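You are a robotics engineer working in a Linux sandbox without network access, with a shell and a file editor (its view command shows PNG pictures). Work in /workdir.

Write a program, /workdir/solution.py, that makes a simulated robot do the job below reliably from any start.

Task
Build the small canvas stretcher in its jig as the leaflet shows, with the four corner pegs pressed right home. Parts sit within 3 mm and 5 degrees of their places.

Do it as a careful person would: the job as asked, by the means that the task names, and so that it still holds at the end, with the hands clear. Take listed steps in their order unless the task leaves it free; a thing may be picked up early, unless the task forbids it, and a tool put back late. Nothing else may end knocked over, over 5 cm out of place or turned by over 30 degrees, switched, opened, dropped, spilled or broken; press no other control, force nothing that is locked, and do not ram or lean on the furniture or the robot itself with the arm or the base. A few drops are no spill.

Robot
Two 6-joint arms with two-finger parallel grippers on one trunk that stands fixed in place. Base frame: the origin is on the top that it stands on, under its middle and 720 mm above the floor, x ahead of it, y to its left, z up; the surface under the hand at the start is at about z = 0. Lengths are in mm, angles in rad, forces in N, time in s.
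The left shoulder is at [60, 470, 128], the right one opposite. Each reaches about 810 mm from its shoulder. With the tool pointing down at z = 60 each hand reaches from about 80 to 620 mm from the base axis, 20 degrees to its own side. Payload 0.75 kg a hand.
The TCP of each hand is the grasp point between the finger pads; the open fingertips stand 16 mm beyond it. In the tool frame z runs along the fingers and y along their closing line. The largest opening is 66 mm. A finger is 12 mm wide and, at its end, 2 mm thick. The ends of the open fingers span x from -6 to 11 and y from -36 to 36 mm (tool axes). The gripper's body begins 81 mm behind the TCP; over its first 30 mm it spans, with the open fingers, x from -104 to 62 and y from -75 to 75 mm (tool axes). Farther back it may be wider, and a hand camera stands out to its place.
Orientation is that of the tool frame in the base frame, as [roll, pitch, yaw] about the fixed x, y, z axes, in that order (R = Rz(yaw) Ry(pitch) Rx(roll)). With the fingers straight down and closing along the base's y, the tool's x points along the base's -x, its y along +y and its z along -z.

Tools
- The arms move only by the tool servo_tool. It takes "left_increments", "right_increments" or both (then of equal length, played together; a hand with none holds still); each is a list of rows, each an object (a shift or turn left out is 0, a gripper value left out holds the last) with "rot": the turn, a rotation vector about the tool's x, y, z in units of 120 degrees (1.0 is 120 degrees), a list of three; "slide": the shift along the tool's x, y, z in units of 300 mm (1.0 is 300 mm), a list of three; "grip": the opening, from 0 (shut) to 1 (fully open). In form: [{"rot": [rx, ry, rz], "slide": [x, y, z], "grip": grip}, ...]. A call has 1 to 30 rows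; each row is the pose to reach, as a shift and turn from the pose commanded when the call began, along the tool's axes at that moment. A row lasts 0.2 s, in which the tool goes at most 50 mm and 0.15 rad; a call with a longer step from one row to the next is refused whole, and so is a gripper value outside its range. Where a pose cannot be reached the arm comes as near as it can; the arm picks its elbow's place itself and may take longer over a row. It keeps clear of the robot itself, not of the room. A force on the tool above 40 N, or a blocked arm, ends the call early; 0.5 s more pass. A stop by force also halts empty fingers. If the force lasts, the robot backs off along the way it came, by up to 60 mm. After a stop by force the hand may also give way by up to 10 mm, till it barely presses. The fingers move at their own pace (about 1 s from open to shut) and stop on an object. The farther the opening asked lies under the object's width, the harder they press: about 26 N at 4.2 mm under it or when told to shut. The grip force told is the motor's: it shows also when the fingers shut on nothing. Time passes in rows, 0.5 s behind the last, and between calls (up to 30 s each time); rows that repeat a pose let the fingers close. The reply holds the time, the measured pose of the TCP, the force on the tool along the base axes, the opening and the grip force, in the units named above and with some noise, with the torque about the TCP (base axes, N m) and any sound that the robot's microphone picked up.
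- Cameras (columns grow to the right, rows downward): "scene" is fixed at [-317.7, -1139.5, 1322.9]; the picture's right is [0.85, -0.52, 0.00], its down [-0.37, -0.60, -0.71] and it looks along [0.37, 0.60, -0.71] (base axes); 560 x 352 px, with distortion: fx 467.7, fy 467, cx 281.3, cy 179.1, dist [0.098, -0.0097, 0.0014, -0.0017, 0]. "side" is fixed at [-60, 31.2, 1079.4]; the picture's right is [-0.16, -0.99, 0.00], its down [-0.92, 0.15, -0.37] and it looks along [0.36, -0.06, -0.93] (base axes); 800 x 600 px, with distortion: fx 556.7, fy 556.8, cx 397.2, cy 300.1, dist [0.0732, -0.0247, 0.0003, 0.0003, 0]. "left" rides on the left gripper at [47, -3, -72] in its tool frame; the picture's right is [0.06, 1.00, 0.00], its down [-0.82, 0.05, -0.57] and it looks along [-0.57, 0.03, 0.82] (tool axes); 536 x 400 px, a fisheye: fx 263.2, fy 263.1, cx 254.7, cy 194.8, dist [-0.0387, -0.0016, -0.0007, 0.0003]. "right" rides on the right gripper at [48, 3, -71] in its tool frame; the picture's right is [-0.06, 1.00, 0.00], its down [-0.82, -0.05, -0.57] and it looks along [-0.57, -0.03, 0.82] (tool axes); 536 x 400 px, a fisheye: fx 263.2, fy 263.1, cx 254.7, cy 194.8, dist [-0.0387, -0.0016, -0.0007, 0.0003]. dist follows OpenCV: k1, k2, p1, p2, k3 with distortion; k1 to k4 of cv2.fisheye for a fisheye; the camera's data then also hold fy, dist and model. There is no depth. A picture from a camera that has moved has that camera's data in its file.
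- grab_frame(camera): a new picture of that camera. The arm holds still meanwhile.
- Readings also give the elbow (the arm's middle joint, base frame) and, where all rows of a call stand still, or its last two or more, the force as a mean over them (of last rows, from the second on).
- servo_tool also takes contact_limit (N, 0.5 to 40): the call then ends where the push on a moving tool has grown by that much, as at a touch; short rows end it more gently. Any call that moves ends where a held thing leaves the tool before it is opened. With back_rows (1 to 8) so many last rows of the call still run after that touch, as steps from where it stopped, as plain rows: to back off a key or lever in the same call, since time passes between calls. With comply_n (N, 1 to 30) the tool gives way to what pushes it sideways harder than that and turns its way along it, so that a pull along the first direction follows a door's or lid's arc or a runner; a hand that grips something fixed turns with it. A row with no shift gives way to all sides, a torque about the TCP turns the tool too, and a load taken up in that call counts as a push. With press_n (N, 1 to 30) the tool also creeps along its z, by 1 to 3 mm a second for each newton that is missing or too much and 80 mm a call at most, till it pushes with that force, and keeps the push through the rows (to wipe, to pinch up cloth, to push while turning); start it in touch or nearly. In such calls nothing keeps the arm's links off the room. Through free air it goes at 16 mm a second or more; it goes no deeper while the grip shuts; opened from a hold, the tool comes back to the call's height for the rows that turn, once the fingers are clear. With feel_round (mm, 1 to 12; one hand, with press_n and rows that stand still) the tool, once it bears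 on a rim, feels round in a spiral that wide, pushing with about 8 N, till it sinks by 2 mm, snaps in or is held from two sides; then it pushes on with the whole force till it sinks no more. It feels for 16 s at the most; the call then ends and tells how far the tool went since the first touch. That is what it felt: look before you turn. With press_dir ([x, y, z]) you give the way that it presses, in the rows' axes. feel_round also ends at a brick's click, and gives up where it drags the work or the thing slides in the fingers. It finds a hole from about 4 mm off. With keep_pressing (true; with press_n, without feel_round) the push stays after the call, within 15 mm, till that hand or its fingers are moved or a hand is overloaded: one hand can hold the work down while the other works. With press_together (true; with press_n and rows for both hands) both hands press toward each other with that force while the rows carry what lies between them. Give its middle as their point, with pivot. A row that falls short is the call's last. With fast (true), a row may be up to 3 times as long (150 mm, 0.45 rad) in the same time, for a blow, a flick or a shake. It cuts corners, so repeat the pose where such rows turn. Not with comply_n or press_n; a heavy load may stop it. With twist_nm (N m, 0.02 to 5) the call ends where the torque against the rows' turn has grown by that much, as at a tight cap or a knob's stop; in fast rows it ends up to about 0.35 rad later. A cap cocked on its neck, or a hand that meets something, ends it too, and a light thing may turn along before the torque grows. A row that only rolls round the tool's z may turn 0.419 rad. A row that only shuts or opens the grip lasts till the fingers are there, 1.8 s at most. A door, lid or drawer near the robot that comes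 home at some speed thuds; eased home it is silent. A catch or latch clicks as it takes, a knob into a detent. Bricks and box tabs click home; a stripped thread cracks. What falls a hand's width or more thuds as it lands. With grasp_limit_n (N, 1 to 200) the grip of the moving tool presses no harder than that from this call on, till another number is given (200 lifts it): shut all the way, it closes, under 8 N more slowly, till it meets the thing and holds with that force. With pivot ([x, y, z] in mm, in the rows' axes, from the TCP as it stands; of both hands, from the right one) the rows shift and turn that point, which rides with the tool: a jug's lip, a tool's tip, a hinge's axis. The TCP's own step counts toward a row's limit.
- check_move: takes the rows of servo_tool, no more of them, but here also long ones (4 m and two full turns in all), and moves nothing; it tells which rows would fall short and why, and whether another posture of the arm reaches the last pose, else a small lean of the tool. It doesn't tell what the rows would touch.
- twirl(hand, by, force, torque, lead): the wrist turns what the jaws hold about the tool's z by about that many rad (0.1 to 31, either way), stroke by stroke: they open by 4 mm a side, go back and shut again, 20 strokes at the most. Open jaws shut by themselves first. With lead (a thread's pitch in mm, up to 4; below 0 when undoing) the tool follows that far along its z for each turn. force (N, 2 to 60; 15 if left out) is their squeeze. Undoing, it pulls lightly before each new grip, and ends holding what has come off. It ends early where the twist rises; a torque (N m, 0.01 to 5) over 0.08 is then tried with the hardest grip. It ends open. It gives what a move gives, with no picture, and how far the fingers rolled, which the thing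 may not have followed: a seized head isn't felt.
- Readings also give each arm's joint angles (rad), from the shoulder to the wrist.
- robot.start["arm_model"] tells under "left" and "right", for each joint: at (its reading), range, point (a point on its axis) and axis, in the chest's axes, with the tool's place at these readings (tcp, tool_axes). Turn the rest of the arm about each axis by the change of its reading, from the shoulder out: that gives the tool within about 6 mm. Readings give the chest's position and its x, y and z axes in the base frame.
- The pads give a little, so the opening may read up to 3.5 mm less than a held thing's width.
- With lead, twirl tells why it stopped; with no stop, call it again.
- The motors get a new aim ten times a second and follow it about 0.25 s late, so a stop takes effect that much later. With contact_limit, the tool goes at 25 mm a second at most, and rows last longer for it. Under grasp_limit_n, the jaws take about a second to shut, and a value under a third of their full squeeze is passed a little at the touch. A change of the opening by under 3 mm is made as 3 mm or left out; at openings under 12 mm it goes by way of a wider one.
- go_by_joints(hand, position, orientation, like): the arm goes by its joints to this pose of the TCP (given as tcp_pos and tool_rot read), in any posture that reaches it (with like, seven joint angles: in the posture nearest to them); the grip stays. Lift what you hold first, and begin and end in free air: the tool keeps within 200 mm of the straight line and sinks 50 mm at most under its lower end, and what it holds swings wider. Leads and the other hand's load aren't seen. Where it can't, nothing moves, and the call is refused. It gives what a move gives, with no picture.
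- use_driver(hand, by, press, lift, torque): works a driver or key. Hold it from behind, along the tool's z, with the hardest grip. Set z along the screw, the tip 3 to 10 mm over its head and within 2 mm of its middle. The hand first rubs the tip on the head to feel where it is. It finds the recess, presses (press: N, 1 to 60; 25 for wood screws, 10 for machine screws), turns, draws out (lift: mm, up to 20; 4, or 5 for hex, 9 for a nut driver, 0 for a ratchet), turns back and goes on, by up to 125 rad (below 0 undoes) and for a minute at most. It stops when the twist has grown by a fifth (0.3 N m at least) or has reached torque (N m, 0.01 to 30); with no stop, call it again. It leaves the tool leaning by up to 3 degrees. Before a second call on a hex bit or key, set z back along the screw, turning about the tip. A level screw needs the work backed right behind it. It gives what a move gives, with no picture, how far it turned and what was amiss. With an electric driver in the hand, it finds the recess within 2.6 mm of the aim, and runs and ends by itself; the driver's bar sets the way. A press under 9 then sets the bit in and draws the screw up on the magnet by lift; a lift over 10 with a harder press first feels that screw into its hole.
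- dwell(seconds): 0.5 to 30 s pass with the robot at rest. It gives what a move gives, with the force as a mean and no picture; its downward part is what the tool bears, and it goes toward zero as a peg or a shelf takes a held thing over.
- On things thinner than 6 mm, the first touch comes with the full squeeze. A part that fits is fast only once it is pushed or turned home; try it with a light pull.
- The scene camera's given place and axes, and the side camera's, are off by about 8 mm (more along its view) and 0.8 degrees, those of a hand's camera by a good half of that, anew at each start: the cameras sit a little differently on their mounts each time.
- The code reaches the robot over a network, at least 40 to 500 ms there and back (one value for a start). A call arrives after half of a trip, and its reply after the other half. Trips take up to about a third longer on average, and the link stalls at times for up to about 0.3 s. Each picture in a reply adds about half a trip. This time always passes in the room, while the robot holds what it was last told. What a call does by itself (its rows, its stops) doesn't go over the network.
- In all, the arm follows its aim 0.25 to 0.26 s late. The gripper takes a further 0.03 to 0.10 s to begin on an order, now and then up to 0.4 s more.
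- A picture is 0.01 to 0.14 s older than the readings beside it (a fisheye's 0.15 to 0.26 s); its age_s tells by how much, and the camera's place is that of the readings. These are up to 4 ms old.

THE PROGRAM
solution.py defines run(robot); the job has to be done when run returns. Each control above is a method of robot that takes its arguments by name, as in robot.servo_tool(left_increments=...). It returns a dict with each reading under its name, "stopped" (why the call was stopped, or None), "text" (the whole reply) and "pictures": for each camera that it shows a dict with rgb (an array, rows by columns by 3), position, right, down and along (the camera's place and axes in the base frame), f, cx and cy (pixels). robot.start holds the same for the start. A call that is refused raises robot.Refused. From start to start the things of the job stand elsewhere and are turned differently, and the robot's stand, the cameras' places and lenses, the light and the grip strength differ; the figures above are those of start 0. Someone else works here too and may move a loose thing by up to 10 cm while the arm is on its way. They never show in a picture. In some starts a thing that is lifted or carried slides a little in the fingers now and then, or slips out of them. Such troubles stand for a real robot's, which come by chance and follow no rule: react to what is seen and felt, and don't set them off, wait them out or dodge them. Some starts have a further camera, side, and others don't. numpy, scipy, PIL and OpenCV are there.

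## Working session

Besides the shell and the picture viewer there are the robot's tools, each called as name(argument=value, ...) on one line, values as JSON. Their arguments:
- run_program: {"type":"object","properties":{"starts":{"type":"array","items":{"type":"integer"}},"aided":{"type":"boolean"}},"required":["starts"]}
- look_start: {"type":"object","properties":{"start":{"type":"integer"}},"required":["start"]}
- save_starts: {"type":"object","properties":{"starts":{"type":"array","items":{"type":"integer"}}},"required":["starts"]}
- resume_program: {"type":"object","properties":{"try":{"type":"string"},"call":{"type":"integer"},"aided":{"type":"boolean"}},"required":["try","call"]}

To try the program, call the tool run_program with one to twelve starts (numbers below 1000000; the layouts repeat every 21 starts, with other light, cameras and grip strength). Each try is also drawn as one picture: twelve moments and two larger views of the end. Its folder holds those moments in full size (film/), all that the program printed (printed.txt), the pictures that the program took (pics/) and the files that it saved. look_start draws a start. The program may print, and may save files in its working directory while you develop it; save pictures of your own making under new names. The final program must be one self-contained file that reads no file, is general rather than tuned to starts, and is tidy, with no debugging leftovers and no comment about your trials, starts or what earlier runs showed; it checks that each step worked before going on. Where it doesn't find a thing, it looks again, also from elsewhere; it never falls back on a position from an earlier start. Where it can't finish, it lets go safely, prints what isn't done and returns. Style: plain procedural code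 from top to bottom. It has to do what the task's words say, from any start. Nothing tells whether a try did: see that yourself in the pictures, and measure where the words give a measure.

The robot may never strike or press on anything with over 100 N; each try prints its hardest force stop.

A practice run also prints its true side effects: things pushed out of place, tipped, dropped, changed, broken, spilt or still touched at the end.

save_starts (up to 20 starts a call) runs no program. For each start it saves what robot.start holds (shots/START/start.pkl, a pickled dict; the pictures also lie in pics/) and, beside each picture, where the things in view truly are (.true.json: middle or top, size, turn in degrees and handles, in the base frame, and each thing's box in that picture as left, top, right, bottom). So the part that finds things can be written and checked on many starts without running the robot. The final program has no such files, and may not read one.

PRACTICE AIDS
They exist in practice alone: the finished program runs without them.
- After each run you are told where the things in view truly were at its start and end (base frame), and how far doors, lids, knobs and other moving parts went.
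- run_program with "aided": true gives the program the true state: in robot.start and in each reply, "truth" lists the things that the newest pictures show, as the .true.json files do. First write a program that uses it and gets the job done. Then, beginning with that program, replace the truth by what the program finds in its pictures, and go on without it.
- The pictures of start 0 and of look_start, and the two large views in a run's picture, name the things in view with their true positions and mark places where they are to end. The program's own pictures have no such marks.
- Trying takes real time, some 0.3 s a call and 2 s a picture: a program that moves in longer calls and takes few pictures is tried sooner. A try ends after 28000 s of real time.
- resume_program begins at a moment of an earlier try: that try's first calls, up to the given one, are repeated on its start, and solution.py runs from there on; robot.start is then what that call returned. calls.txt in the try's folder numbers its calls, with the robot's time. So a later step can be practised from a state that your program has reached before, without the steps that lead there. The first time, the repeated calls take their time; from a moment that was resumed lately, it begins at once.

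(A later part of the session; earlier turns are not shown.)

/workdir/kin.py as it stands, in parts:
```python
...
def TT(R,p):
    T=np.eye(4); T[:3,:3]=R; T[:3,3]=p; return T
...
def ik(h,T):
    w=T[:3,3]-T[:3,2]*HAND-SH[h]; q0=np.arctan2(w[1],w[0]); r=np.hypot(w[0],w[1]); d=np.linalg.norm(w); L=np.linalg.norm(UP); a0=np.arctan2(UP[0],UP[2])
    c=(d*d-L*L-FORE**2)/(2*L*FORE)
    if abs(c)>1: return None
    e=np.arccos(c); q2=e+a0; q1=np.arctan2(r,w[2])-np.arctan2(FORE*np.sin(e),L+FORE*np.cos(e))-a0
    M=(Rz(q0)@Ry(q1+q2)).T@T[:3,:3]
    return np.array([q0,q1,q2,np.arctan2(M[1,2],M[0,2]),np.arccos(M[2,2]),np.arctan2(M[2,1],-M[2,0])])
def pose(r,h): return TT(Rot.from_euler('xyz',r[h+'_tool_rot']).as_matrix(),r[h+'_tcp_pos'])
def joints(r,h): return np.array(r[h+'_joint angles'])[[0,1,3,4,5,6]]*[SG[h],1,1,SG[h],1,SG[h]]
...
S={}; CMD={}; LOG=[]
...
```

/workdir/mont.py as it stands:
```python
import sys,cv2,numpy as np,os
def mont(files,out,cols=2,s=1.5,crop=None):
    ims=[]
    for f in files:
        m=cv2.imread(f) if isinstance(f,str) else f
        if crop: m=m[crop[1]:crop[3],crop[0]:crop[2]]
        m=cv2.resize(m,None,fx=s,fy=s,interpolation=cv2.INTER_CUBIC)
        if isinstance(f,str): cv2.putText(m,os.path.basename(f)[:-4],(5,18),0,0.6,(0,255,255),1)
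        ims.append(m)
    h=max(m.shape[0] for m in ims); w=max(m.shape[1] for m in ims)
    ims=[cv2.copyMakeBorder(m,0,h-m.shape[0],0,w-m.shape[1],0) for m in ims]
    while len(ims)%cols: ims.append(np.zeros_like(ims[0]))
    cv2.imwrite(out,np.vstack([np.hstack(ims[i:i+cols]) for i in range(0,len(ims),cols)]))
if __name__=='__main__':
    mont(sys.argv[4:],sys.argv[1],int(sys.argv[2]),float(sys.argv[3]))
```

run_program(starts=[2,5])

```text
start 2: the program ran to its end; ended at 587 s after 465 calls; force stops 0; side effects: none; picture: runs/004_start2/film.png
truly, at the start (base frame, mm): long stretcher bar middle [311.0, 205.0, 17.0], turned 3.0 degrees; short stretcher bar middle [346.0, 356.0, 17.0], turned -5.0 degrees; long stretcher bar middle [354.0, 269.0, 17.0], turned -4.0 degrees; short stretcher bar middle [351.0, -217.0, 17.0], turned 6.0 degrees; cross bar middle [377.0, 476.0, 9.0], turned -1.0 degrees; small mitred brace middle [97.0, -104.0, 6.0], turned -161.0 degrees; small mitred brace middle [224.0, -434.0, 6.0], turned -111.0 degrees; small mitred brace middle [327.0, -341.0, 6.0], turned -76.0 degrees; small mitred brace middle [93.0, -312.0, 6.0], turned 156.0 degrees; corner peg middle [511.0, -250.0, 5.0], turned 127.0 degrees; corner peg middle [383.0, -316.0, 5.0], turned 175.0 degrees; corner peg middle [641.0, -279.0, 5.0], turned 167.0 degrees; corner peg middle [515.0, -299.0, 5.0], turned 85.0 degrees; green paint pot middle [323.0, 541.0, 28.0], turned -90.0 degrees; oil bottle middle [403.0, 613.0, 37.0], turned -90.0 degrees; red paint pot middle [323.0, 613.0, 28.0], turned -90.0 degrees
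truly, at the end (base frame, mm): long stretcher bar middle [311.0, 205.0, 17.0], turned 3.0 degrees; short stretcher bar middle [346.0, 356.0, 17.0], turned -5.0 degrees; long stretcher bar middle [354.0, 269.0, 17.0], turned -4.0 degrees; short stretcher bar middle [351.0, -217.0, 17.0], turned 6.0 degrees; cross bar middle [377.0, 476.0, 9.0], turned -1.0 degrees; small mitred brace middle [97.0, -104.0, 6.0], turned -161.0 degrees; small mitred brace middle [224.0, -434.0, 6.0], turned -111.0 degrees; small mitred brace middle [327.0, -341.0, 6.0], turned -76.0 degrees; small mitred brace middle [93.0, -312.0, 6.0], turned 156.0 degrees; corner peg middle [511.0, -250.0, 5.0], turned 127.0 degrees; corner peg middle [383.0, -316.0, 5.0], turned 175.0 degrees; corner peg middle [641.0, -279.0, 5.0], turned 167.0 degrees; corner peg middle [515.0, -299.0, 5.0], turned 85.0 degrees; green paint pot middle [323.0, 541.0, 28.0], turned -90.0 degrees; orange paint pot middle [243.0, 541.0, 28.0], turned -90.0 degrees; peg block middle [433.0, -335.0, 9.0], turned -90.0 degrees

start 5: the program ran to its end; ended at 622 s after 465 calls; force stops 0; side effects: none; picture: runs/004_start5/film.png
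truly, at the start (base frame, mm): long stretcher bar middle [312.0, 212.0, 17.0], turned 0.0 degrees; short stretcher bar middle [363.0, 333.0, 17.0], turned -6.0 degrees; long stretcher bar middle [288.0, 271.0, 17.0], turned 1.0 degrees; short stretcher bar middle [327.0, -222.0, 17.0], turned 0.0 degrees; cross bar middle [248.0, 404.0, 9.0], turned -177.0 degrees; small mitred brace middle [120.0, -336.0, 6.0], turned -177.0 degrees; small mitred brace middle [236.0, -431.0, 6.0], turned -97.0 degrees; small mitred brace middle [339.0, -337.0, 6.0], turned -102.0 degrees; small mitred brace middle [90.0, -230.0, 6.0], turned -110.0 degrees; corner peg middle [502.0, -307.0, 5.0], turned 127.0 degrees; corner peg middle [559.0, -267.0, 5.0], turned -164.0 degrees; corner peg middle [410.0, -397.0, 24.0], turned 4.0 degrees; corner peg middle [506.0, -473.0, 5.0], turned 66.0 degrees; green paint pot middle [323.0, 541.0, 28.0], turned -90.0 degrees; peg block middle [409.0, -377.0, 9.0], turned -86.0 degrees; oil bottle middle [403.0, 613.0, 37.0], turned -90.0 degrees
truly, at the end (base frame, mm): long stretcher bar middle [312.0, 212.0, 17.0], turned 0.0 degrees; short stretcher bar middle [363.0, 333.0, 17.0], turned -6.0 degrees; long stretcher bar middle [288.0, 271.0, 17.0], turned 1.0 degrees; short stretcher bar middle [327.0, -222.0, 17.0], turned 0.0 degrees; cross bar middle [248.0, 404.0, 9.0], turned -177.0 degrees; small mitred brace middle [120.0, -336.0, 6.0], turned -177.0 degrees; small mitred brace middle [236.0, -431.0, 6.0], turned -97.0 degrees; small mitred brace middle [339.0, -337.0, 6.0], turned -102.0 degrees; small mitred brace middle [90.0, -230.0, 6.0], turned -110.0 degrees; corner peg middle [502.0, -307.0, 5.0], turned 127.0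 degrees; corner peg middle [559.0, -267.0, 5.0], turned -164.0 degrees; corner peg middle [410.0, -397.0, 24.0], turned 4.0 degrees; corner peg middle [506.0, -473.0, 5.0], turned 66.0 degrees; green paint pot middle [323.0, 541.0, 28.0], turned -90.0 degrees; peg block middle [409.0, -377.0, 9.0], turned -86.0 degrees; orange paint pot middle [243.0, 541.0, 28.0], turned -90.0 degrees
```

```bash
cd /workdir; python3 -c "import matplotlib; print(matplotlib.__version__)"; python3 - <<'EOF'
from kin import *
np.set_printoptions(linewidth=200,suppress=True,precision=1)
for run in ('004_start2','004_start5'):
    st,L=pickle.load(open(f'runs/{run}/log.pkl','rb'))
    for h in ('right','left'):
        print(run,h)
        D=[e for e in L if e['h']==h]
        for e in D[:6:1]:
            if run=='004_start2': print(' ',e['tag'],e['r']['time_s'],1000*(ik(h,pose(e['r'],h))-ik(h,e['cmd'])), pose(e['r'],h)[:3,3]-e['cmd'][:3,3])
        for j in range(6):
            print(' j',j,np.round([1000*(joints(e['r'],h)-ik(h,e['cmd']))[j] for e in D if e['tag']=='j%d'%j]).astype(int))
        if run=='004_start2' and h=='right':
          prev=None
          for e in D[-24:]:
            q=ik(h,e['cmd'])
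            if prev is not None: print('  ',np.round(q,1),np.sign(q-prev).astype(int),1000*(joints(e['r'],h)-q))
            prev=q
EOF
```

```text
004_start2 right
  view 11.9 [-3.7  4.1 24.9 -2.8 -8.4 -4.4] [ 0.8 -2.7 -8.3]
  dwell 14.5 [-3.3  5.9 21.4 -2.6 -6.7 -3.8] [ 0.8 -2.4 -8.2]
  dwell 17.1 [-3.4  5.5 21.9 -1.9 -8.1 -3.6] [ 0.8 -2.2 -8.2]
  dwell 19.6 [-3.2  6.6 19.9 -1.8 -7.2 -3.2] [ 0.8 -2.  -8.2]
  dwell 22.2 [-3.   7.6 18.4 -1.7 -6.7 -2.9] [ 0.8 -1.8 -8.3]
  dwell 24.8 [-2.6  8.3 17.  -1.5 -6.2 -2.5] [ 0.7 -1.6 -8.3]
 j 0 [-4 -5 -7 -8 -6 -6 -1  4  4  7  7  8  6  8  7  5  7  7 -3 -5 -4]
 j 1 [12 12  7  7  8  8 13 18 23 28 33 34 36 37 37 39 37 38 21 13  8]
 j 2 [ 5 15 16 18 13  9 14 14 17 21 13 17 22 13 16 24 26 15  5 11  4]
 j 3 [ 1 -2 -2 -1 -3 -3  2  6  0  5  7  1  4  9  4  7  4  7  2 -3  3]
 j 4 [ -2  -5  -8  -3  -6  -8   3  -1   7   2   2   7  -4   5   6   4   2   9  -8  -9 -11]
 j 5 [ -2  -7  -7  -7 -12  -3   2   5  10   8  12   4   9  11   4   9  14   5  -5 -12  -8]
   [ 1.1  0.5  1.1  0.2  1.5 -0.1] [-1  1 -1  1  1  1] [ 7.5  1.8 25.8 -5.8 -2.  -5.3]
   [ 1.1  0.5  0.7  0.   2.  -0.1] [ 1  1 -1 -1  1 -1] [-6.1  4.8 23.6  5.6 -2.   5.1]
   [ 1.3  0.7  0.8 -0.2  1.5  1.9] [ 1  1  1 -1 -1  1] [-3.3  8.2  5.1  5.   5.  -3.5]
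   [ 0.8 -0.   1.6  0.3  1.2  2.2] [-1 -1  1  1 -1  1] [ 8.3 22.2  2.1 -3.8  5.9 -9.6]
   [0.9 0.9 0.7 0.6 1.6 1.2] [ 1  1 -1  1  1 -1] [ -5.9  -2.3  41.4  -3.4 -11.6   0.8]
   [0.8 0.6 1.  0.3 1.6 1.4] [-1 -1  1 -1 -1  1] [ 2.9 37.4  4.7  6.8  3.4 -6.3]
   [0.8 0.8 0.8 0.3 1.7 1.8] [ 1  1 -1  1  1  1] [-6.9  3.8 26.5  2.1 -4.  -6.9]
   [1.  0.5 0.9 0.2 1.7 1.3] [ 1 -1  1 -1  1 -1] [-4.3 35.8  2.9  5.3  1.3  5.7]
   [1.  0.1 1.5 0.2 1.4 1.4] [ 1 -1  1  1 -1  1] [-6.7 29.5 -2.7  0.  10.9 -2.9]
   [0.9 0.6 0.9 0.4 1.7 1.6] [-1  1 -1  1  1  1] [ 5.7  3.4 26.  -6.  -2.2 -4.3]
   [1.  0.8 0.8 0.2 1.7 1.7] [ 1  1 -1 -1  1  1] [-5.7  3.  26.1  2.9 -1.6 -9.8]
   [0.9 0.5 0.9 0.3 1.7 1.8] [-1 -1  1  1  1  1] [  5.5  35.9   1.5  -0.7   4.4 -10. ]
   [ 1.   0.7  0.7 -0.2  1.9 -0.6] [ 1  1 -1 -1  1 -1] [-4.7  6.6 16.5  7.8  0.4  6.6]
   [0.9 0.3 1.2 0.5 1.4 2.3] [-1 -1  1  1 -1  1] [  5.5  26.5   6.4  -3.1   1.6 -11.7]
   [0.8 0.6 1.1 0.4 1.5 1.9] [-1  1 -1 -1  1 -1] [ 5.8  1.2 27.8  2.3 -3.9  4.5]
   [ 1.1  0.6  0.6 -0.1  1.8 -1.4] [ 1  1 -1 -1  1 -1] [-4.9  6.6 18.8  2.9  4.   9.1]
   [1.1 0.6 0.8 0.2 1.6 2. ] [-1  1  1  1 -1  1] [ 4.8  8.  15.3  1.4 -1.8 -9.8]
   [1.  0.7 0.9 0.  1.8 1.8] [-1  1  1 -1  1 -1] [ 2.7  6.   8.6  8.8 -1.9  8.1]
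   [0.6 0.5 1.3 0.6 1.4 1.1] [-1 -1  1  1 -1 -1] [ 5.5 29.3  6.3 -5.8  2.   1.5]
   [0.9 0.1 1.6 0.5 1.2 1.3] [ 1 -1  1 -1 -1  1] [-4.2 23.2  4.4  0.5  7.8 -5.2]
   [0.7 0.  1.6 0.4 1.1 1.9] [-1 -1 -1 -1 -1  1] [ 5.6 25.8 15.8 -2.6  8.1 -6.2]
   [ 1.4  0.6  1.1 -0.3  1.6 -0.7] [ 1  1 -1 -1  1 -1] [-3.4  8.3 16.1  5.6  3.   2.3]
   [ 1.2  0.5  0.8 -0.1  1.9  1.6] [-1 -1 -1  1  1  1] [ 7.7 28.2 22.6 -0.5 -1.3 -4.7]
004_start2 left
  view 290.3 [ 6.2  4.9 21.8  2.9 -6.1  4.7] [ 1.9  3.3 -7.8]
  dwell 292.9 [ 5.8  6.2 19.5  2.7 -5.1  4.1] [ 1.8  3.  -7.8]
  dwell 295.5 [ 5.6  7.3 17.5  2.5 -4.2  3.7] [ 1.8  2.8 -7.8]
  dwell 298.1 [ 4.8  8.6 15.8  2.2 -3.9  2.9] [ 1.6  2.4 -8. ]
  dwell 300.6 [ 4.5  9.3 14.9  2.1 -3.7  2.5] [ 1.5  2.2 -8.1]
  dwell 303.2 [ 4.2  9.4 15.   2.  -4.   2.2] [ 1.4  2.1 -8.2]
 j 0 [ 1 -4 -4 -5 -7 -7  0  5  8  6  8  8  7  7  5  8  6  8 -2 -3 -5]
 j 1 [ 9  4  7  2  4  1  6 13 18 23 28 27 32 31 36 32 37 33 20 11  1]
 j 2 [12  7 17 11 20 13  9 14  9 15 19 22 18 25 23 21 19 22 19 20 15]
 j 3 [-3 -1 -2 -2  2 -3  2  3  6  6  3  2  7  7  7  7  3  4 -6 -2 -1]
 j 4 [-10  -7 -12  -6 -13  -9   1  -5   0  -7   0   2  -6  -1  -6   1  -5   0  -5  -8 -12]
 j 5 [-2 -4 -9 -9 -8 -8  0  5  9 14 15  8 13  7 12  3  8 12  2 -7 -3]
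004_start5 right
 j 0 [-7 -4 -5 -8 -6 -4  1  6  4  5  5  5  6  6  7  5  7  8 -2 -5 -4]
 j 1 [10  7  4  4  4  8 15 20 25 30 35 38 41 36 39 41 35 40 28 18  8]
 j 2 [ 6  3 19 11  7 16 21 23 23 15  8 15 13 13  4 12 10 12 14 21 17]
 j 3 [-4  0 -2 -1 -3 -3  2  7  4  7  0  5  3  6 -1  4  7  5  0 -5  3]
 j 4 [ -2  -7  -5  -8 -13   1   6  -1   4  -3   5   2   7   5   4   2   2   4  -8  -2 -11]
 j 5 [ -2  -2  -7  -9 -10  -8  -1   4   5   5  10  10  13   4   9  14   5  10   0  -8  -1]
004_start5 left
 j 0 [-1 -6 -4 -7 -7 -7 -2  3  8  8  8  8  6  5  7  5  5  4 -6 -3 -3]
 j 1 [12  9  4 -1  2 11 16 23 26 31 36 34 38 36 37 32 35 40 28 18 12]
 j 2 [ 1 10 19 14 18 13 20 16 19 21 15 17 22 25 19 21 26 31 21 14 18]
 j 3 [-3  3  0 -4  2 -2  3  3  5  5  4  4  4  5  7  7  5  4 -4 -2 -1]
 j 4 [  2 -10  -7 -12  -4 -13  -4   1   4   4  -2   5  -6  -1  -3  -6  -1  -5 -13 -13 -12]
 j 5 [-2 -4 -9 -3 -8 -6  0  5  7 12 10 11 13  6  9 14  5  8 -4 -8 -4]Traceback (most recent call last):
  File "<string>", line 1, in <module>
    import matplotlib; print(matplotlib.__version__)
    ^^^^^^^^^^^^^^^^^
ModuleNotFoundError: No module named 'matplotlib'
```

```bash
cd /workdir; python3 - <<'EOF'
from kin import *
from mont import mont
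import cv2
ims=[]
st,L=pickle.load(open(f'runs/004_start2/log.pkl','rb'))
for h in ('right','left'):
  for e in [e for e in L if e['h']==h and e['tag']=='grip']:
    print(h,e['r'][h+'_opening'],e['r'][h+'_grip_force'])
    if h=='right': ims.append((255*(e['pic']['rgb'][...,::-1]/255.)**0.6).astype(np.uint8))
mont([ims[5],ims[1],ims[3],ims[4]],'w/a.png',2,1.5)
for i in range(20):
    s=pickle.load(open(f'shots/{i}/start.pkl','rb'))
    o=[]
    for h in ('right','left'):
        c=s['pictures'][h]; T=np.linalg.inv(pose(s,h))@TT(np.array([c['right'],c['down'],c['along']]).T,c['position'])
        o+=[np.round(T[:3,3],1),np.round(T[:3,2],3),round(T[0,0],3)]
    print(i,*o,c['f'],c['cx'],c['cy'],c['rgb'].shape[:2],c['model'],c['dist'][:2])
EOF
```

```text
right 53.0 0.1
right 40.0 0.2
right 26.0 0.1
right 13.0 0.0
right 0.0 21.1
right 66.0 0.1
left 53.0 0.0
left 40.0 0.0
left 26.0 0.1
left 13.0 0.1
left 0.0 21.4
left 66.0 0.0
0 [ 47.3   2.3 -72.3] [-0.573 -0.034  0.819] -0.059 [ 47.3  -2.6 -71.7] [-0.573  0.033  0.819] 0.06 263.2 254.7 194.8 (400, 536) fisheye [-0.0387 -0.0016]
1 [ 47.7   2.  -72.6] [-0.574 -0.035  0.818] -0.06 [ 46.9  -3.2 -71.8] [-0.572  0.033  0.819] 0.059 263.2 254.7 194.8 (400, 536) fisheye [-0.0387 -0.0016]
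2 [ 47.3   3.5 -72.6] [-0.574 -0.035  0.818] -0.058 [ 47.6  -2.7 -71.6] [-0.574  0.034  0.818] 0.06 263.2 254.7 194.8 (400, 536) fisheye [-0.0387 -0.0016]
3 [ 48.3   3.1 -72.5] [-0.575 -0.036  0.818] -0.06 [ 47.6  -3.2 -71.8] [-0.574  0.034  0.818] 0.06 263.2 254.7 194.8 (400, 536) fisheye [-0.0387 -0.0016]
4 [ 47.5   3.5 -72.1] [-0.574 -0.036  0.818] -0.06 [ 47.8  -2.6 -71.5] [-0.574  0.033  0.818] 0.059 263.2 254.7 194.8 (400, 536) fisheye [-0.0387 -0.0016]
5 [ 46.9   2.8 -72.8] [-0.574 -0.035  0.818] -0.06 [ 47.3  -2.6 -71.7] [-0.573  0.034  0.819] 0.059 263.2 254.7 194.8 (400, 536) fisheye [-0.0387 -0.0016]
6 [ 47.7   2.5 -71.7] [-0.575 -0.034  0.818] -0.061 [ 47.5  -2.8 -71.7] [-0.574  0.034  0.818] 0.059 263.2 254.7 194.8 (400, 536) fisheye [-0.0387 -0.0016]
7 [ 47.6   2.3 -72.1] [-0.574 -0.035  0.818] -0.06 [ 47.5  -3.3 -71.5] [-0.573  0.035  0.819] 0.06 263.2 254.7 194.8 (400, 536) fisheye [-0.0387 -0.0016]
8 [ 47.8   2.4 -72.1] [-0.575 -0.034  0.817] -0.061 [ 47.5  -3.3 -71.6] [-0.575  0.035  0.818] 0.058 263.2 254.7 194.8 (400, 536) fisheye [-0.0387 -0.0016]
9 [ 47.7   2.6 -72.4] [-0.573 -0.034  0.819] -0.059 [ 47.6  -3.3 -71.5] [-0.573  0.035  0.819] 0.061 263.2 254.7 194.8 (400, 536) fisheye [-0.0387 -0.0016]
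10 [ 48.    3.6 -72.5] [-0.574 -0.033  0.818] -0.058 [ 47.7  -2.6 -71.4] [-0.574  0.036  0.818] 0.061 263.2 254.7 194.8 (400, 536) fisheye [-0.0387 -0.0016]
11 [ 47.5   3.6 -72.6] [-0.574 -0.033  0.818] -0.059 [ 47.7  -2.7 -71.5] [-0.575  0.037  0.818] 0.062 263.2 254.7 194.8 (400, 536) fisheye [-0.0387 -0.0016]
12 [ 48.1   2.5 -71.9] [-0.574 -0.033  0.818] -0.06 [ 47.5  -3.  -71.7] [-0.574  0.035  0.818] 0.06 263.2 254.7 194.8 (400, 536) fisheye [-0.0387 -0.0016]
13 [ 48.3   2.3 -72.7] [-0.574 -0.034  0.818] -0.06 [ 47.2  -3.2 -71.6] [-0.574  0.034  0.818] 0.059 263.2 254.7 194.8 (400, 536) fisheye [-0.0387 -0.0016]
14 [ 48.    3.7 -72.6] [-0.574 -0.032  0.818] -0.057 [ 47.7  -2.9 -71.7] [-0.575  0.036  0.817] 0.063 263.2 254.7 194.8 (400, 536) fisheye [-0.0387 -0.0016]
15 [ 46.8   2.4 -72.6] [-0.574 -0.033  0.818] -0.058 [ 47.2  -2.8 -71.3] [-0.574  0.037  0.818] 0.061 263.2 254.7 194.8 (400, 536) fisheye [-0.0387 -0.0016]
16 [ 47.5   3.5 -72.2] [-0.573 -0.035  0.819] -0.06 [ 47.7  -2.4 -71.5] [-0.574  0.034  0.818] 0.061 263.2 254.7 194.8 (400, 536) fisheye [-0.0387 -0.0016]
17 [ 47.8   3.3 -72.4] [-0.572 -0.035  0.819] -0.061 [ 48.1  -2.9 -71.7] [-0.573  0.034  0.819] 0.059 263.2 254.7 194.8 (400, 536) fisheye [-0.0387 -0.0016]
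18 [ 47.2   2.5 -72.4] [-0.572 -0.034  0.819] -0.061 [ 47.1  -2.8 -71.7] [-0.573  0.035  0.819] 0.058 263.2 254.7 194.8 (400, 536) fisheye [-0.0387 -0.0016]
19 [ 47.5   2.3 -72.2] [-0.574 -0.035  0.818] -0.059 [ 47.4  -3.  -71.5] [-0.574  0.034  0.818] 0.061 263.2 254.7 194.8 (400, 536) fisheye [-0.0387 -0.0016]
```

View /workdir/w/a.png

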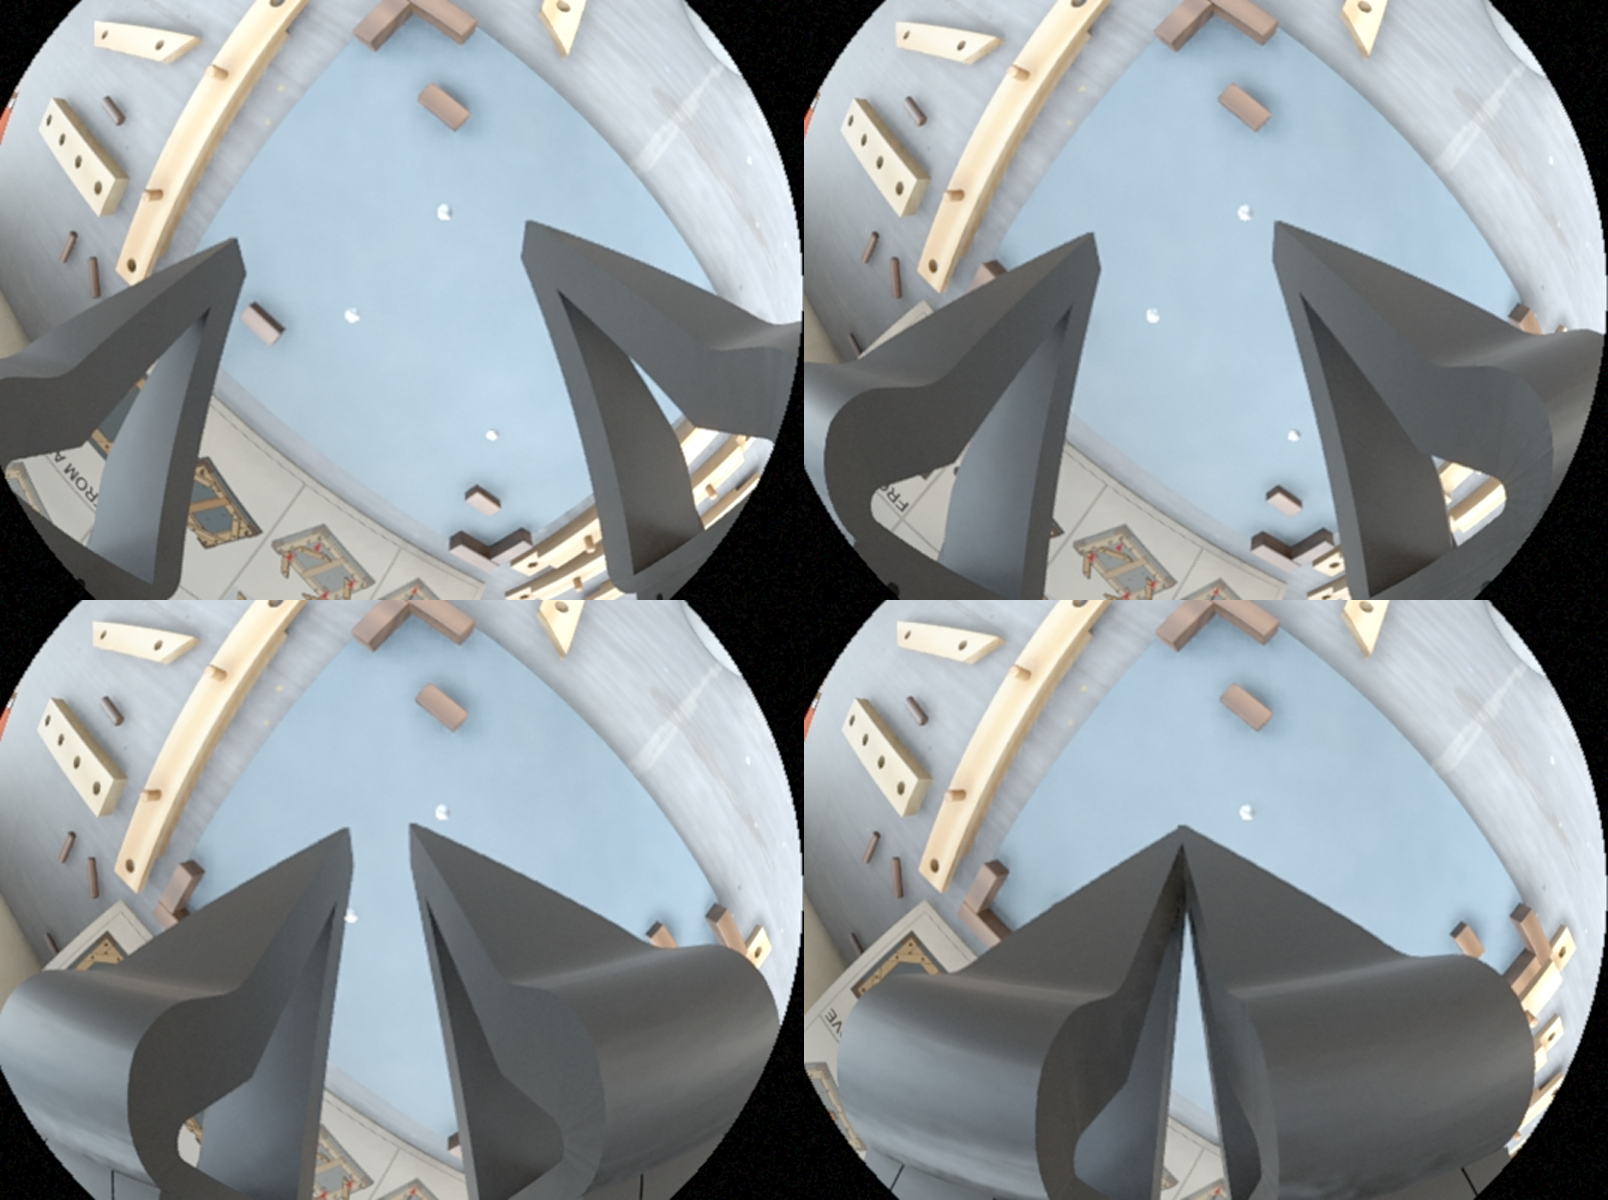

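```bash
mkdir -p /workdir/src; cd /workdir; cat > src/a_geom.py <<'EOF'
import cv2
import numpy as np
from scipy.spatial.transform import Rotation

HANDS = ("left", "right")
UP = np.array([0.0, 0.0, 1.0])
DEG = np.pi / 180


# ---------------------------------------------------------------- poses (4 x 4, mm)

def pose(place=(0, 0, 0), axes=None):
    T = np.eye(4)
    T[:3, 3] = place
    if axes is not None:
        T[:3, :3] = axes
    return T


def turn(vector):
    return cv2.Rodrigues(np.array(vector, float))[0]


def turn_of(axes):
    return Rotation.from_matrix(axes).as_rotvec()


def flat(x, y, z=0.0, yaw=0.0):
    return pose((x, y, z), turn((0, 0, yaw)))


def yaw_of(T):
    return np.arctan2(T[1, 0], T[0, 0])


def wrap(angle, period=2 * np.pi):
    return (angle + period / 2) % period - period / 2


def inverse(T):
    return pose(-T[:3, :3].T @ T[:3, 3], T[:3, :3].T)


def carry(T, points):
    return np.asarray(points, float) @ T[:3, :3].T + T[:3, 3]


def nudge(step):
    return pose(step[:3], turn(step[3:]))


def step_of(T):
    return np.r_[T[:3, 3], turn_of(T[:3, :3])]


def unit(v):
    return v / np.maximum(np.linalg.norm(v, axis=-1, keepdims=True), 1e-9)
EOF
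cat > src/b_shapes.py <<'EOF'


# ---------------------------------------------------------------- shapes of the kit and the fingers

TABLE, PLATE, WOOD, WALNUT, BORE, FINGER, CHERRY, PAPER = range(8)
# Rough (brightness, warmth) of each paint on an upward and on a sideways face.
TINT = np.array([[(115, 0), (115, 0)], [(115, -40), (70, -20)], [(190, 95), (120, 75)], [(100, 35), (55, 35)],
                 [(45, 25), (45, 25)], [(45, 0), (45, 0)], [(150, 90), (100, 70)], [(170, 35), (170, 35)]], float)


def box(x0, x1, y0, y1, z0, z1, paint):
    (x0, x1), (y0, y1) = sorted((x0, x1)), sorted((y0, y1))
    return [(x0, y0), (x1, y0), (x1, y1), (x0, y1)], z0, z1, paint


def make_shape(prisms=(), rods=(), bores=()):
    """Upright prisms, upright rods (x, y, radius, z0, z1, paint) and the mouths of bores (x, y, radius, z)."""
    solids, points, tangents = [], [], []
    ring = np.arange(24) * np.pi / 12
    ring = np.c_[np.cos(ring), np.sin(ring)]
    rounds = [((x, y) + r * ring[::2], z0, z1, paint) for x, y, r, z0, z1, paint in rods]
    for number, (corners, z0, z1, paint) in enumerate(list(prisms) + rounds):
        corners = np.array(corners, float)
        ahead = np.roll(corners, -1, 0)
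        out = unit(ahead - corners) @ [[0, -1], [1, 0]]
        normals = np.r_[np.c_[out, 0 * out[:, 0]], [UP, -UP]]
        offsets = np.r_[(out * corners).sum(1), z1, -z0]
        faces = np.round(normals @ (310, 73, 17) + offsets * 7.3) * 8 + paint
        if number >= len(prisms):
            faces[:-2] = faces[0]
        middle = np.r_[corners.mean(0), (z0 + z1) / 2]
        radius = np.hypot(np.linalg.norm(corners - middle[:2], axis=1).max(), (z1 - z0) / 2)
        solids.append((normals, offsets, faces, paint, middle, radius))
        for a, b in zip(corners, ahead) if number < len(prisms) else ():
            for start, end in (((*a, z0), (*b, z0)), ((*a, z1), (*b, z1)), ((*a, z0), (*a, z1))):
                along = np.subtract(end, start)
                count = max(2, round(np.linalg.norm(along) / 2.5))
                points.append(start + np.outer((np.arange(count) + 0.5) / count, along))
                tangents.append(np.tile(unit(along), (count, 1)))
    for x, y, r, z in [(x, y, r, z) for x, y, r, z0, z1, _ in rods for z in (z0, z1)] + list(bores):
        points.append(np.c_[(x, y) + r * ring, np.full(len(ring), z)])
        tangents.append(np.c_[-ring[:, 1], ring[:, 0], np.zeros(len(ring))])
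    return dict(solids=solids, prisms=list(prisms) + rounds, rods=list(rods), bores=list(bores),
                points=np.concatenate(points), tangents=np.concatenate(tangents))
EOF
cat > src/c_edges.py <<'EOF'


# ---------------------------------------------------------------- pictures

def to_pixels(lens, points):
    fx, fy, cx, cy, k = lens
    r = np.maximum(np.hypot(points[..., 0], points[..., 1]), 1e-9)
    angle = np.arctan2(r, points[..., 2])
    scale = angle * np.polyval([k[3], k[2], k[1], k[0], 1], angle ** 2) / r
    return np.stack([fx * points[..., 0] * scale + cx, fy * points[..., 1] * scale + cy], -1)


def to_rays(lens, pixels):
    fx, fy, cx, cy, k = lens
    x, y = (pixels[..., 0] - cx) / fx, (pixels[..., 1] - cy) / fy
    angle = r = np.maximum(np.hypot(x, y), 1e-9)
    for _ in range(5):
        angle = r / np.polyval([k[3], k[2], k[1], k[0], 1], angle ** 2)
    return np.stack([x / r * np.sin(angle), y / r * np.sin(angle), np.cos(angle)], -1)


def sample(image, pixels):
    """The image at these pixels (rows by columns by 2)."""
    return cv2.remap(image, pixels.astype(np.float32), None, cv2.INTER_LINEAR, borderMode=cv2.BORDER_REPLICATE)


def make_view(picture):
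    """Brightness and warmth (red less blue) of a hand camera's picture, with its lens."""
    rgb = np.asarray(picture["rgb"], np.float32)
    lens = (picture["f"], picture["fy"], picture["cx"], picture["cy"], list(picture["dist"]))
    tint = np.dstack([rgb @ np.float32([0.3, 0.55, 0.15]), rgb[..., 0] - 0.92 * rgb[..., 2]])
    return dict(rgb=rgb, lens=lens, tint=cv2.GaussianBlur(tint, (0, 0), 0.7))


def in_picture(view, pixels, margin):
    rows, columns = view["rgb"].shape[:2]
    return ((pixels > margin).all(-1) & (pixels < (columns - 1 - margin, rows - 1 - margin)).all(-1)
            & (np.linalg.norm(pixels - view["lens"][2:4], axis=-1) < LENS_CIRCLE * view["lens"][0] - margin))


LENS_CIRCLE = 0.98


def cast(rays, bodies):
    """What camera rays meet first among bodies (shape, pose in the camera): depth, body, face, paint, sideways."""
    depth = np.full(len(rays), 1e5)
    body, face = np.full(len(rays), -1), np.zeros(len(rays))
    paint, sideways = np.full(len(rays), TABLE), np.zeros(len(rays), int)
    for number, (shape, T) in enumerate(bodies):
        eye, ways = -T[:3, :3].T @ T[:3, 3], rays @ T[:3, :3]
        for normals, offsets, faces, colour, middle, radius in shape["solids"]:
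            gap = np.linalg.norm(middle - eye)
            near = np.flatnonzero(ways @ (middle - eye) > (np.sqrt(gap ** 2 - radius ** 2) if gap > radius else -gap))
            if not len(near):
                continue
            slope = ways[near] @ normals.T + 1e-12
            reach = (offsets - normals @ eye) / slope
            entries = np.where(slope < 0, reach, -1e9)
            side, entry = entries.argmax(1), entries.max(1)
            met = (entry > 0) & (entry < np.where(slope > 0, reach, 1e9).min(1)) & (entry < depth[near] - 1e-6)
            near, side = near[met], side[met]
            depth[near], body[near], face[near], paint[near] = entry[met], number, faces[side], colour
            sideways[near] = np.abs(normals[side, 2]) < 0.5
        mine = np.flatnonzero(body == number)
        spots = eye + ways[mine] * depth[mine, None]
        for x, y, r, z in shape["bores"]:
            inside = mine[(np.hypot(spots[:, 0] - x, spots[:, 1] - y) < r) & (np.abs(spots[:, 2] - z) < 0.01)]
            face[inside], paint[inside] = 0.5, BORE
    return depth, body, face, paint, sideways


def edge_points(shape, T):
    """The shape's edges, with the flanks of its rods as the camera sees them."""
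    points, tangents = [shape["points"]], [shape["tangents"]]
    eye = inverse(T)[:3, 3]
    for x, y, r, z0, z1, _ in shape["rods"]:
        gap = np.hypot(eye[0] - x, eye[1] - y)
        heights = np.arange(z0 + 0.75, z1, 1.5)
        for sign in (-1, 1) if gap > 1.5 * r else ():
            angle = np.arctan2(eye[1] - y, eye[0] - x) + sign * np.arccos(r / gap)
            points.append(np.outer(heights, UP) + (x + r * np.cos(angle), y + r * np.sin(angle), 0))
            tangents.append(np.tile(UP, (len(heights), 1)))
    return np.concatenate(points), np.concatenate(tangents)


def clear_edges(view, bodies, wanted, clear=3.0):
    """Points on the wanted bodies' edges that lie in plain sight, with the step in tint to expect across each."""
    lens, found = view["lens"], []
    for number in wanted:
        shape, T = bodies[number]
        points, tangents = edge_points(shape, T)
        seen = carry(T, points)
        pixels = to_pixels(lens, seen)
        along = to_pixels(lens, seen + tangents @ T[:3, :3].T) - pixels
        keep = in_picture(view, pixels, 5) & (seen[:, 2] > 5) & (np.linalg.norm(along, axis=1) > 0.15)
        found.append(np.c_[np.full(len(points), number), points, pixels, unit(along) @ [[0, 1], [-1, 0]],
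                           np.linalg.norm(seen, axis=1)][keep])
    found = np.concatenate(found)
    pixels, across = found[:, 4:6], found[:, 6:8]
    probes = pixels + across * np.array([-clear, -0.4, 0.4, clear])[:, None, None]
    depth, body, face, paint, sideways = (a.reshape(4, -1) for a in cast(to_rays(lens, probes).reshape(-1, 3), bodies))
    same = (body[1:] == body[:-1]) & (face[1:] == face[:-1])
    own = (body[1:3] == found[:, 0]) & (np.abs(depth[1:3] - found[:, 8]) < 1.5 + 0.015 * found[:, 8])
    contrast = TINT[paint[2], sideways[2]] - TINT[paint[1], sideways[1]]
    keep = same[0] & ~same[1] & same[2] & own.any(0) & (paint != FINGER).all(0) & (np.abs(contrast).max(1) > 25)
    keep = np.flatnonzero(keep)
    cells = np.c_[found[keep, 0], np.floor(pixels[keep] / 2.5)]
    keep = keep[np.unique(cells, axis=0, return_index=True)[1]]
    return dict(body=found[keep, 0].astype(int), point=found[keep, 1:4], pixel=pixels[keep], across=across[keep],
                contrast=contrast[keep], crease=(paint[1] == paint[2])[keep])


def edge_peaks(view, pixels, across, contrast, reach):
    """The three best steps in tint across each edge point: how far off (pixels) and how strong."""
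    offsets = np.arange(-2 * np.ceil(reach.max()) - 3, 2 * np.ceil(reach.max()) + 4) / 2
    line = pixels[:, None] + across[:, None] * offsets[:, None]
    aside = (across @ [[0, -1], [1, 0]])[:, None]
    profile = sum(sample(view["tint"], line + k * aside) for k in (-1, 0, 1)) / 3
    slope = profile[:, 2:] - profile[:, :-2]
    rise = (slope * unit(contrast * (1, 2))[:, None]).sum(2)
    before, peak, after = rise[:, :-2], rise[:, 1:-1], rise[:, 2:]
    where = offsets[2:-2] + 0.25 * (before - after) / np.minimum(before - 2 * peak + after, -1e-6)
    strength = np.where((peak > before) & (peak >= after) & (np.abs(where) <= reach[:, None]), peak, 0)
    best = np.argsort(-strength, axis=1)[:, :3]
    return np.take_along_axis(where, best, 1), np.take_along_axis(strength, best, 1)


def edge_slopes(lens, T, points, across):
    """Pixels of a body's points, and how they move across their edges with a small step of that body."""
    seen = carry(T, points)
    pixels = to_pixels(lens, seen)
    push = np.stack([((to_pixels(lens, seen + 0.01 * axis) - pixels) * across).sum(1) / 0.01
                     for axis in T[:3, :3].T], 1)
    return pixels, np.c_[push, np.cross(points, push)]
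EOF
cat > cal.py <<'EOF'
import pickle,glob,json,sys
for f in ('a_geom','b_shapes','c_edges'): exec(open(f'/workdir/src/{f}.py').read())
import kin
from mont import mont
G0=dict(px=137.,py=167.,pz=10.,ix=121.,iy=151.,th=14.,h=14.,ly=116.,lx=86.,b0=77.,b1=89.,b2=85.,b3=113.,bh=10.,
  H=18.,lap=9.,lx1=120.,notch=15.5,dr=4.,dh=34.,hr=5.5,ld=75.,sd=45.,sx1=90.,bl=75.6,bs=51.6,br=5.,bx=42.43,bz=12.,kr=6.,kz=18.,cx1=90.,pr=5.,pl=18.)
def shapes(g):
    from types import SimpleNamespace as N
    g=N(**g); S={}
    P=[box(-g.px,g.px,-g.py,g.py,0,g.pz,PLATE)]
    for a in (-1,1):
        for b in (-1,1):
            P+=[box(a*g.ix,a*(g.ix+g.th),b*g.ly,b*(g.iy+g.th),g.pz,g.pz+g.h,WALNUT),box(a*g.lx,a*g.ix,b*g.iy,b*(g.iy+g.th),g.pz,g.pz+g.h,WALNUT),box(a*g.b0,a*g.b1,b*g.b2,b*g.b3,g.pz,g.pz+g.bh,WALNUT)]
    S['jig']=make_shape(P)
    S['long']=make_shape([box(-150,150,-15,15,0,g.lap,WOOD)]+[box(a*g.notch,a*g.lx1,-15,15,g.lap,g.H,WOOD) for a in(-1,1)],[(a*g.ld,0,g.dr,g.H,g.dh,WOOD) for a in(-1,1)],[(a*135,0,g.hr,g.lap) for a in(-1,1)])
    S['short']=make_shape([box(-120,120,-15,15,g.lap,g.H,WOOD),box(-g.sx1,g.sx1,-15,15,0,g.lap,WOOD)],[(a*g.sd,0,g.dr,g.H,g.dh,WOOD) for a in(-1,1)],[(a*105,0,g.hr,g.H) for a in(-1,1)])
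    S['cross']=make_shape([box(-120,120,-15,15,g.lap,g.H,CHERRY),box(-g.cx1,g.cx1,-15,15,0,g.lap,CHERRY)])
    S['small']=make_shape([([(-g.bl,-12),(g.bl,-12),(g.bs,12),(-g.bs,12)],0,g.bz,WOOD)],[],[(a*g.bx,0,g.br,g.bz) for a in(-1,1)])
    S['block']=make_shape([box(-75,75,-18,18,0,g.kz,WOOD)],[],[(a,0,g.kr,g.kz) for a in(-60,-20,20,60)])
    S['corner']=make_shape([],[(0,0,g.pr,-g.pl,g.pl,WALNUT)])
    return S
def camT(c): return pose(c['position'],np.array([c['right'],c['down'],c['along']]).T)
def truth(i):
    T={}
    for f in glob.glob(f'/workdir/shots/{i}/pics/*.true.json'):
        for t in json.load(open(f))['things']: T[(t['name'],tuple(t['centre']))]=t
    return list(T.values())
def draw(view,E,off=None,ok=None,s=3):
    m=cv2.resize(view['rgb'][...,::-1].astype(np.uint8),None,fx=s,fy=s,interpolation=cv2.INTER_CUBIC)
    for i,p in enumerate(E['pixel']):
        cv2.circle(m,tuple(np.round((p+0.5)*s-0.5).astype(int).tolist()),1,(0,255,0) if ok is None or ok[i] else (0,0,255),-1)
    return m
EOF
cat > fing.py <<'EOF'
from cal import *
from scipy.optimize import least_squares
np.set_printoptions(linewidth=200,suppress=True,precision=2)
# finger polyline: A (knuckle) B (tip near) C (tip far) D (far inner edge, up)
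P0=np.array([[15,12,-25],[6,1.5,16],[6,0,16],[-6,0,16],[-12,2,-30.]])
data=[]
for run in ('004_start2','004_start5'):
    st,L=pickle.load(open(f'runs/{run}/log.pkl','rb'))
    for h in HANDS:
        D=[e for e in L if e['h']==h and e['tag']=='grip']
        M=np.mean([inverse(kin.pose(e['r'],h))@camT(e['pic']) for e in L if e['h']==h and e['pic'] and e['tag']!='grip'],0)
        print(run,h,M[:3,3],turn_of(M[:3,:3]).round(4).tolist())
        data.append((M,[(make_view(e['pic']),e['r'][h+'_opening']) for e in D]))
ims=[]
for M,V in data:
    for v,o in (V[5],):
        m=(255*(v['rgb'][...,::-1]/255)**0.6).astype(np.uint8); m=cv2.resize(m,None,fx=3,fy=3,interpolation=cv2.INTER_CUBIC)
        for s in(-1,1):
            Q=(P0+[0,o/2,0])*[1,s,1]; Q=np.concatenate([np.linspace(a,b,10) for a,b in zip(Q,Q[1:])])
            for p in to_pixels(v['lens'],carry(inverse(M),Q)): cv2.circle(m,tuple(int(k*3+1) for k in p),2,(0,255,0),-1)
        ims.append(m)
mont(ims,'w/a.png',2,0.5)
EOF
python3 fing.py
```

```text
004_start2 left [ 47.64  -2.77 -71.57] [-0.4901, -0.4621, 1.4591]
004_start2 right [ 47.47   3.17 -72.41] [-0.4686, -0.4986, 1.5737]
004_start5 left [ 47.4   -2.65 -71.66] [-0.4895, -0.4617, 1.4596]
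004_start5 right [ 47.42   2.59 -72.68] [-0.4684, -0.4978, 1.5746]
```

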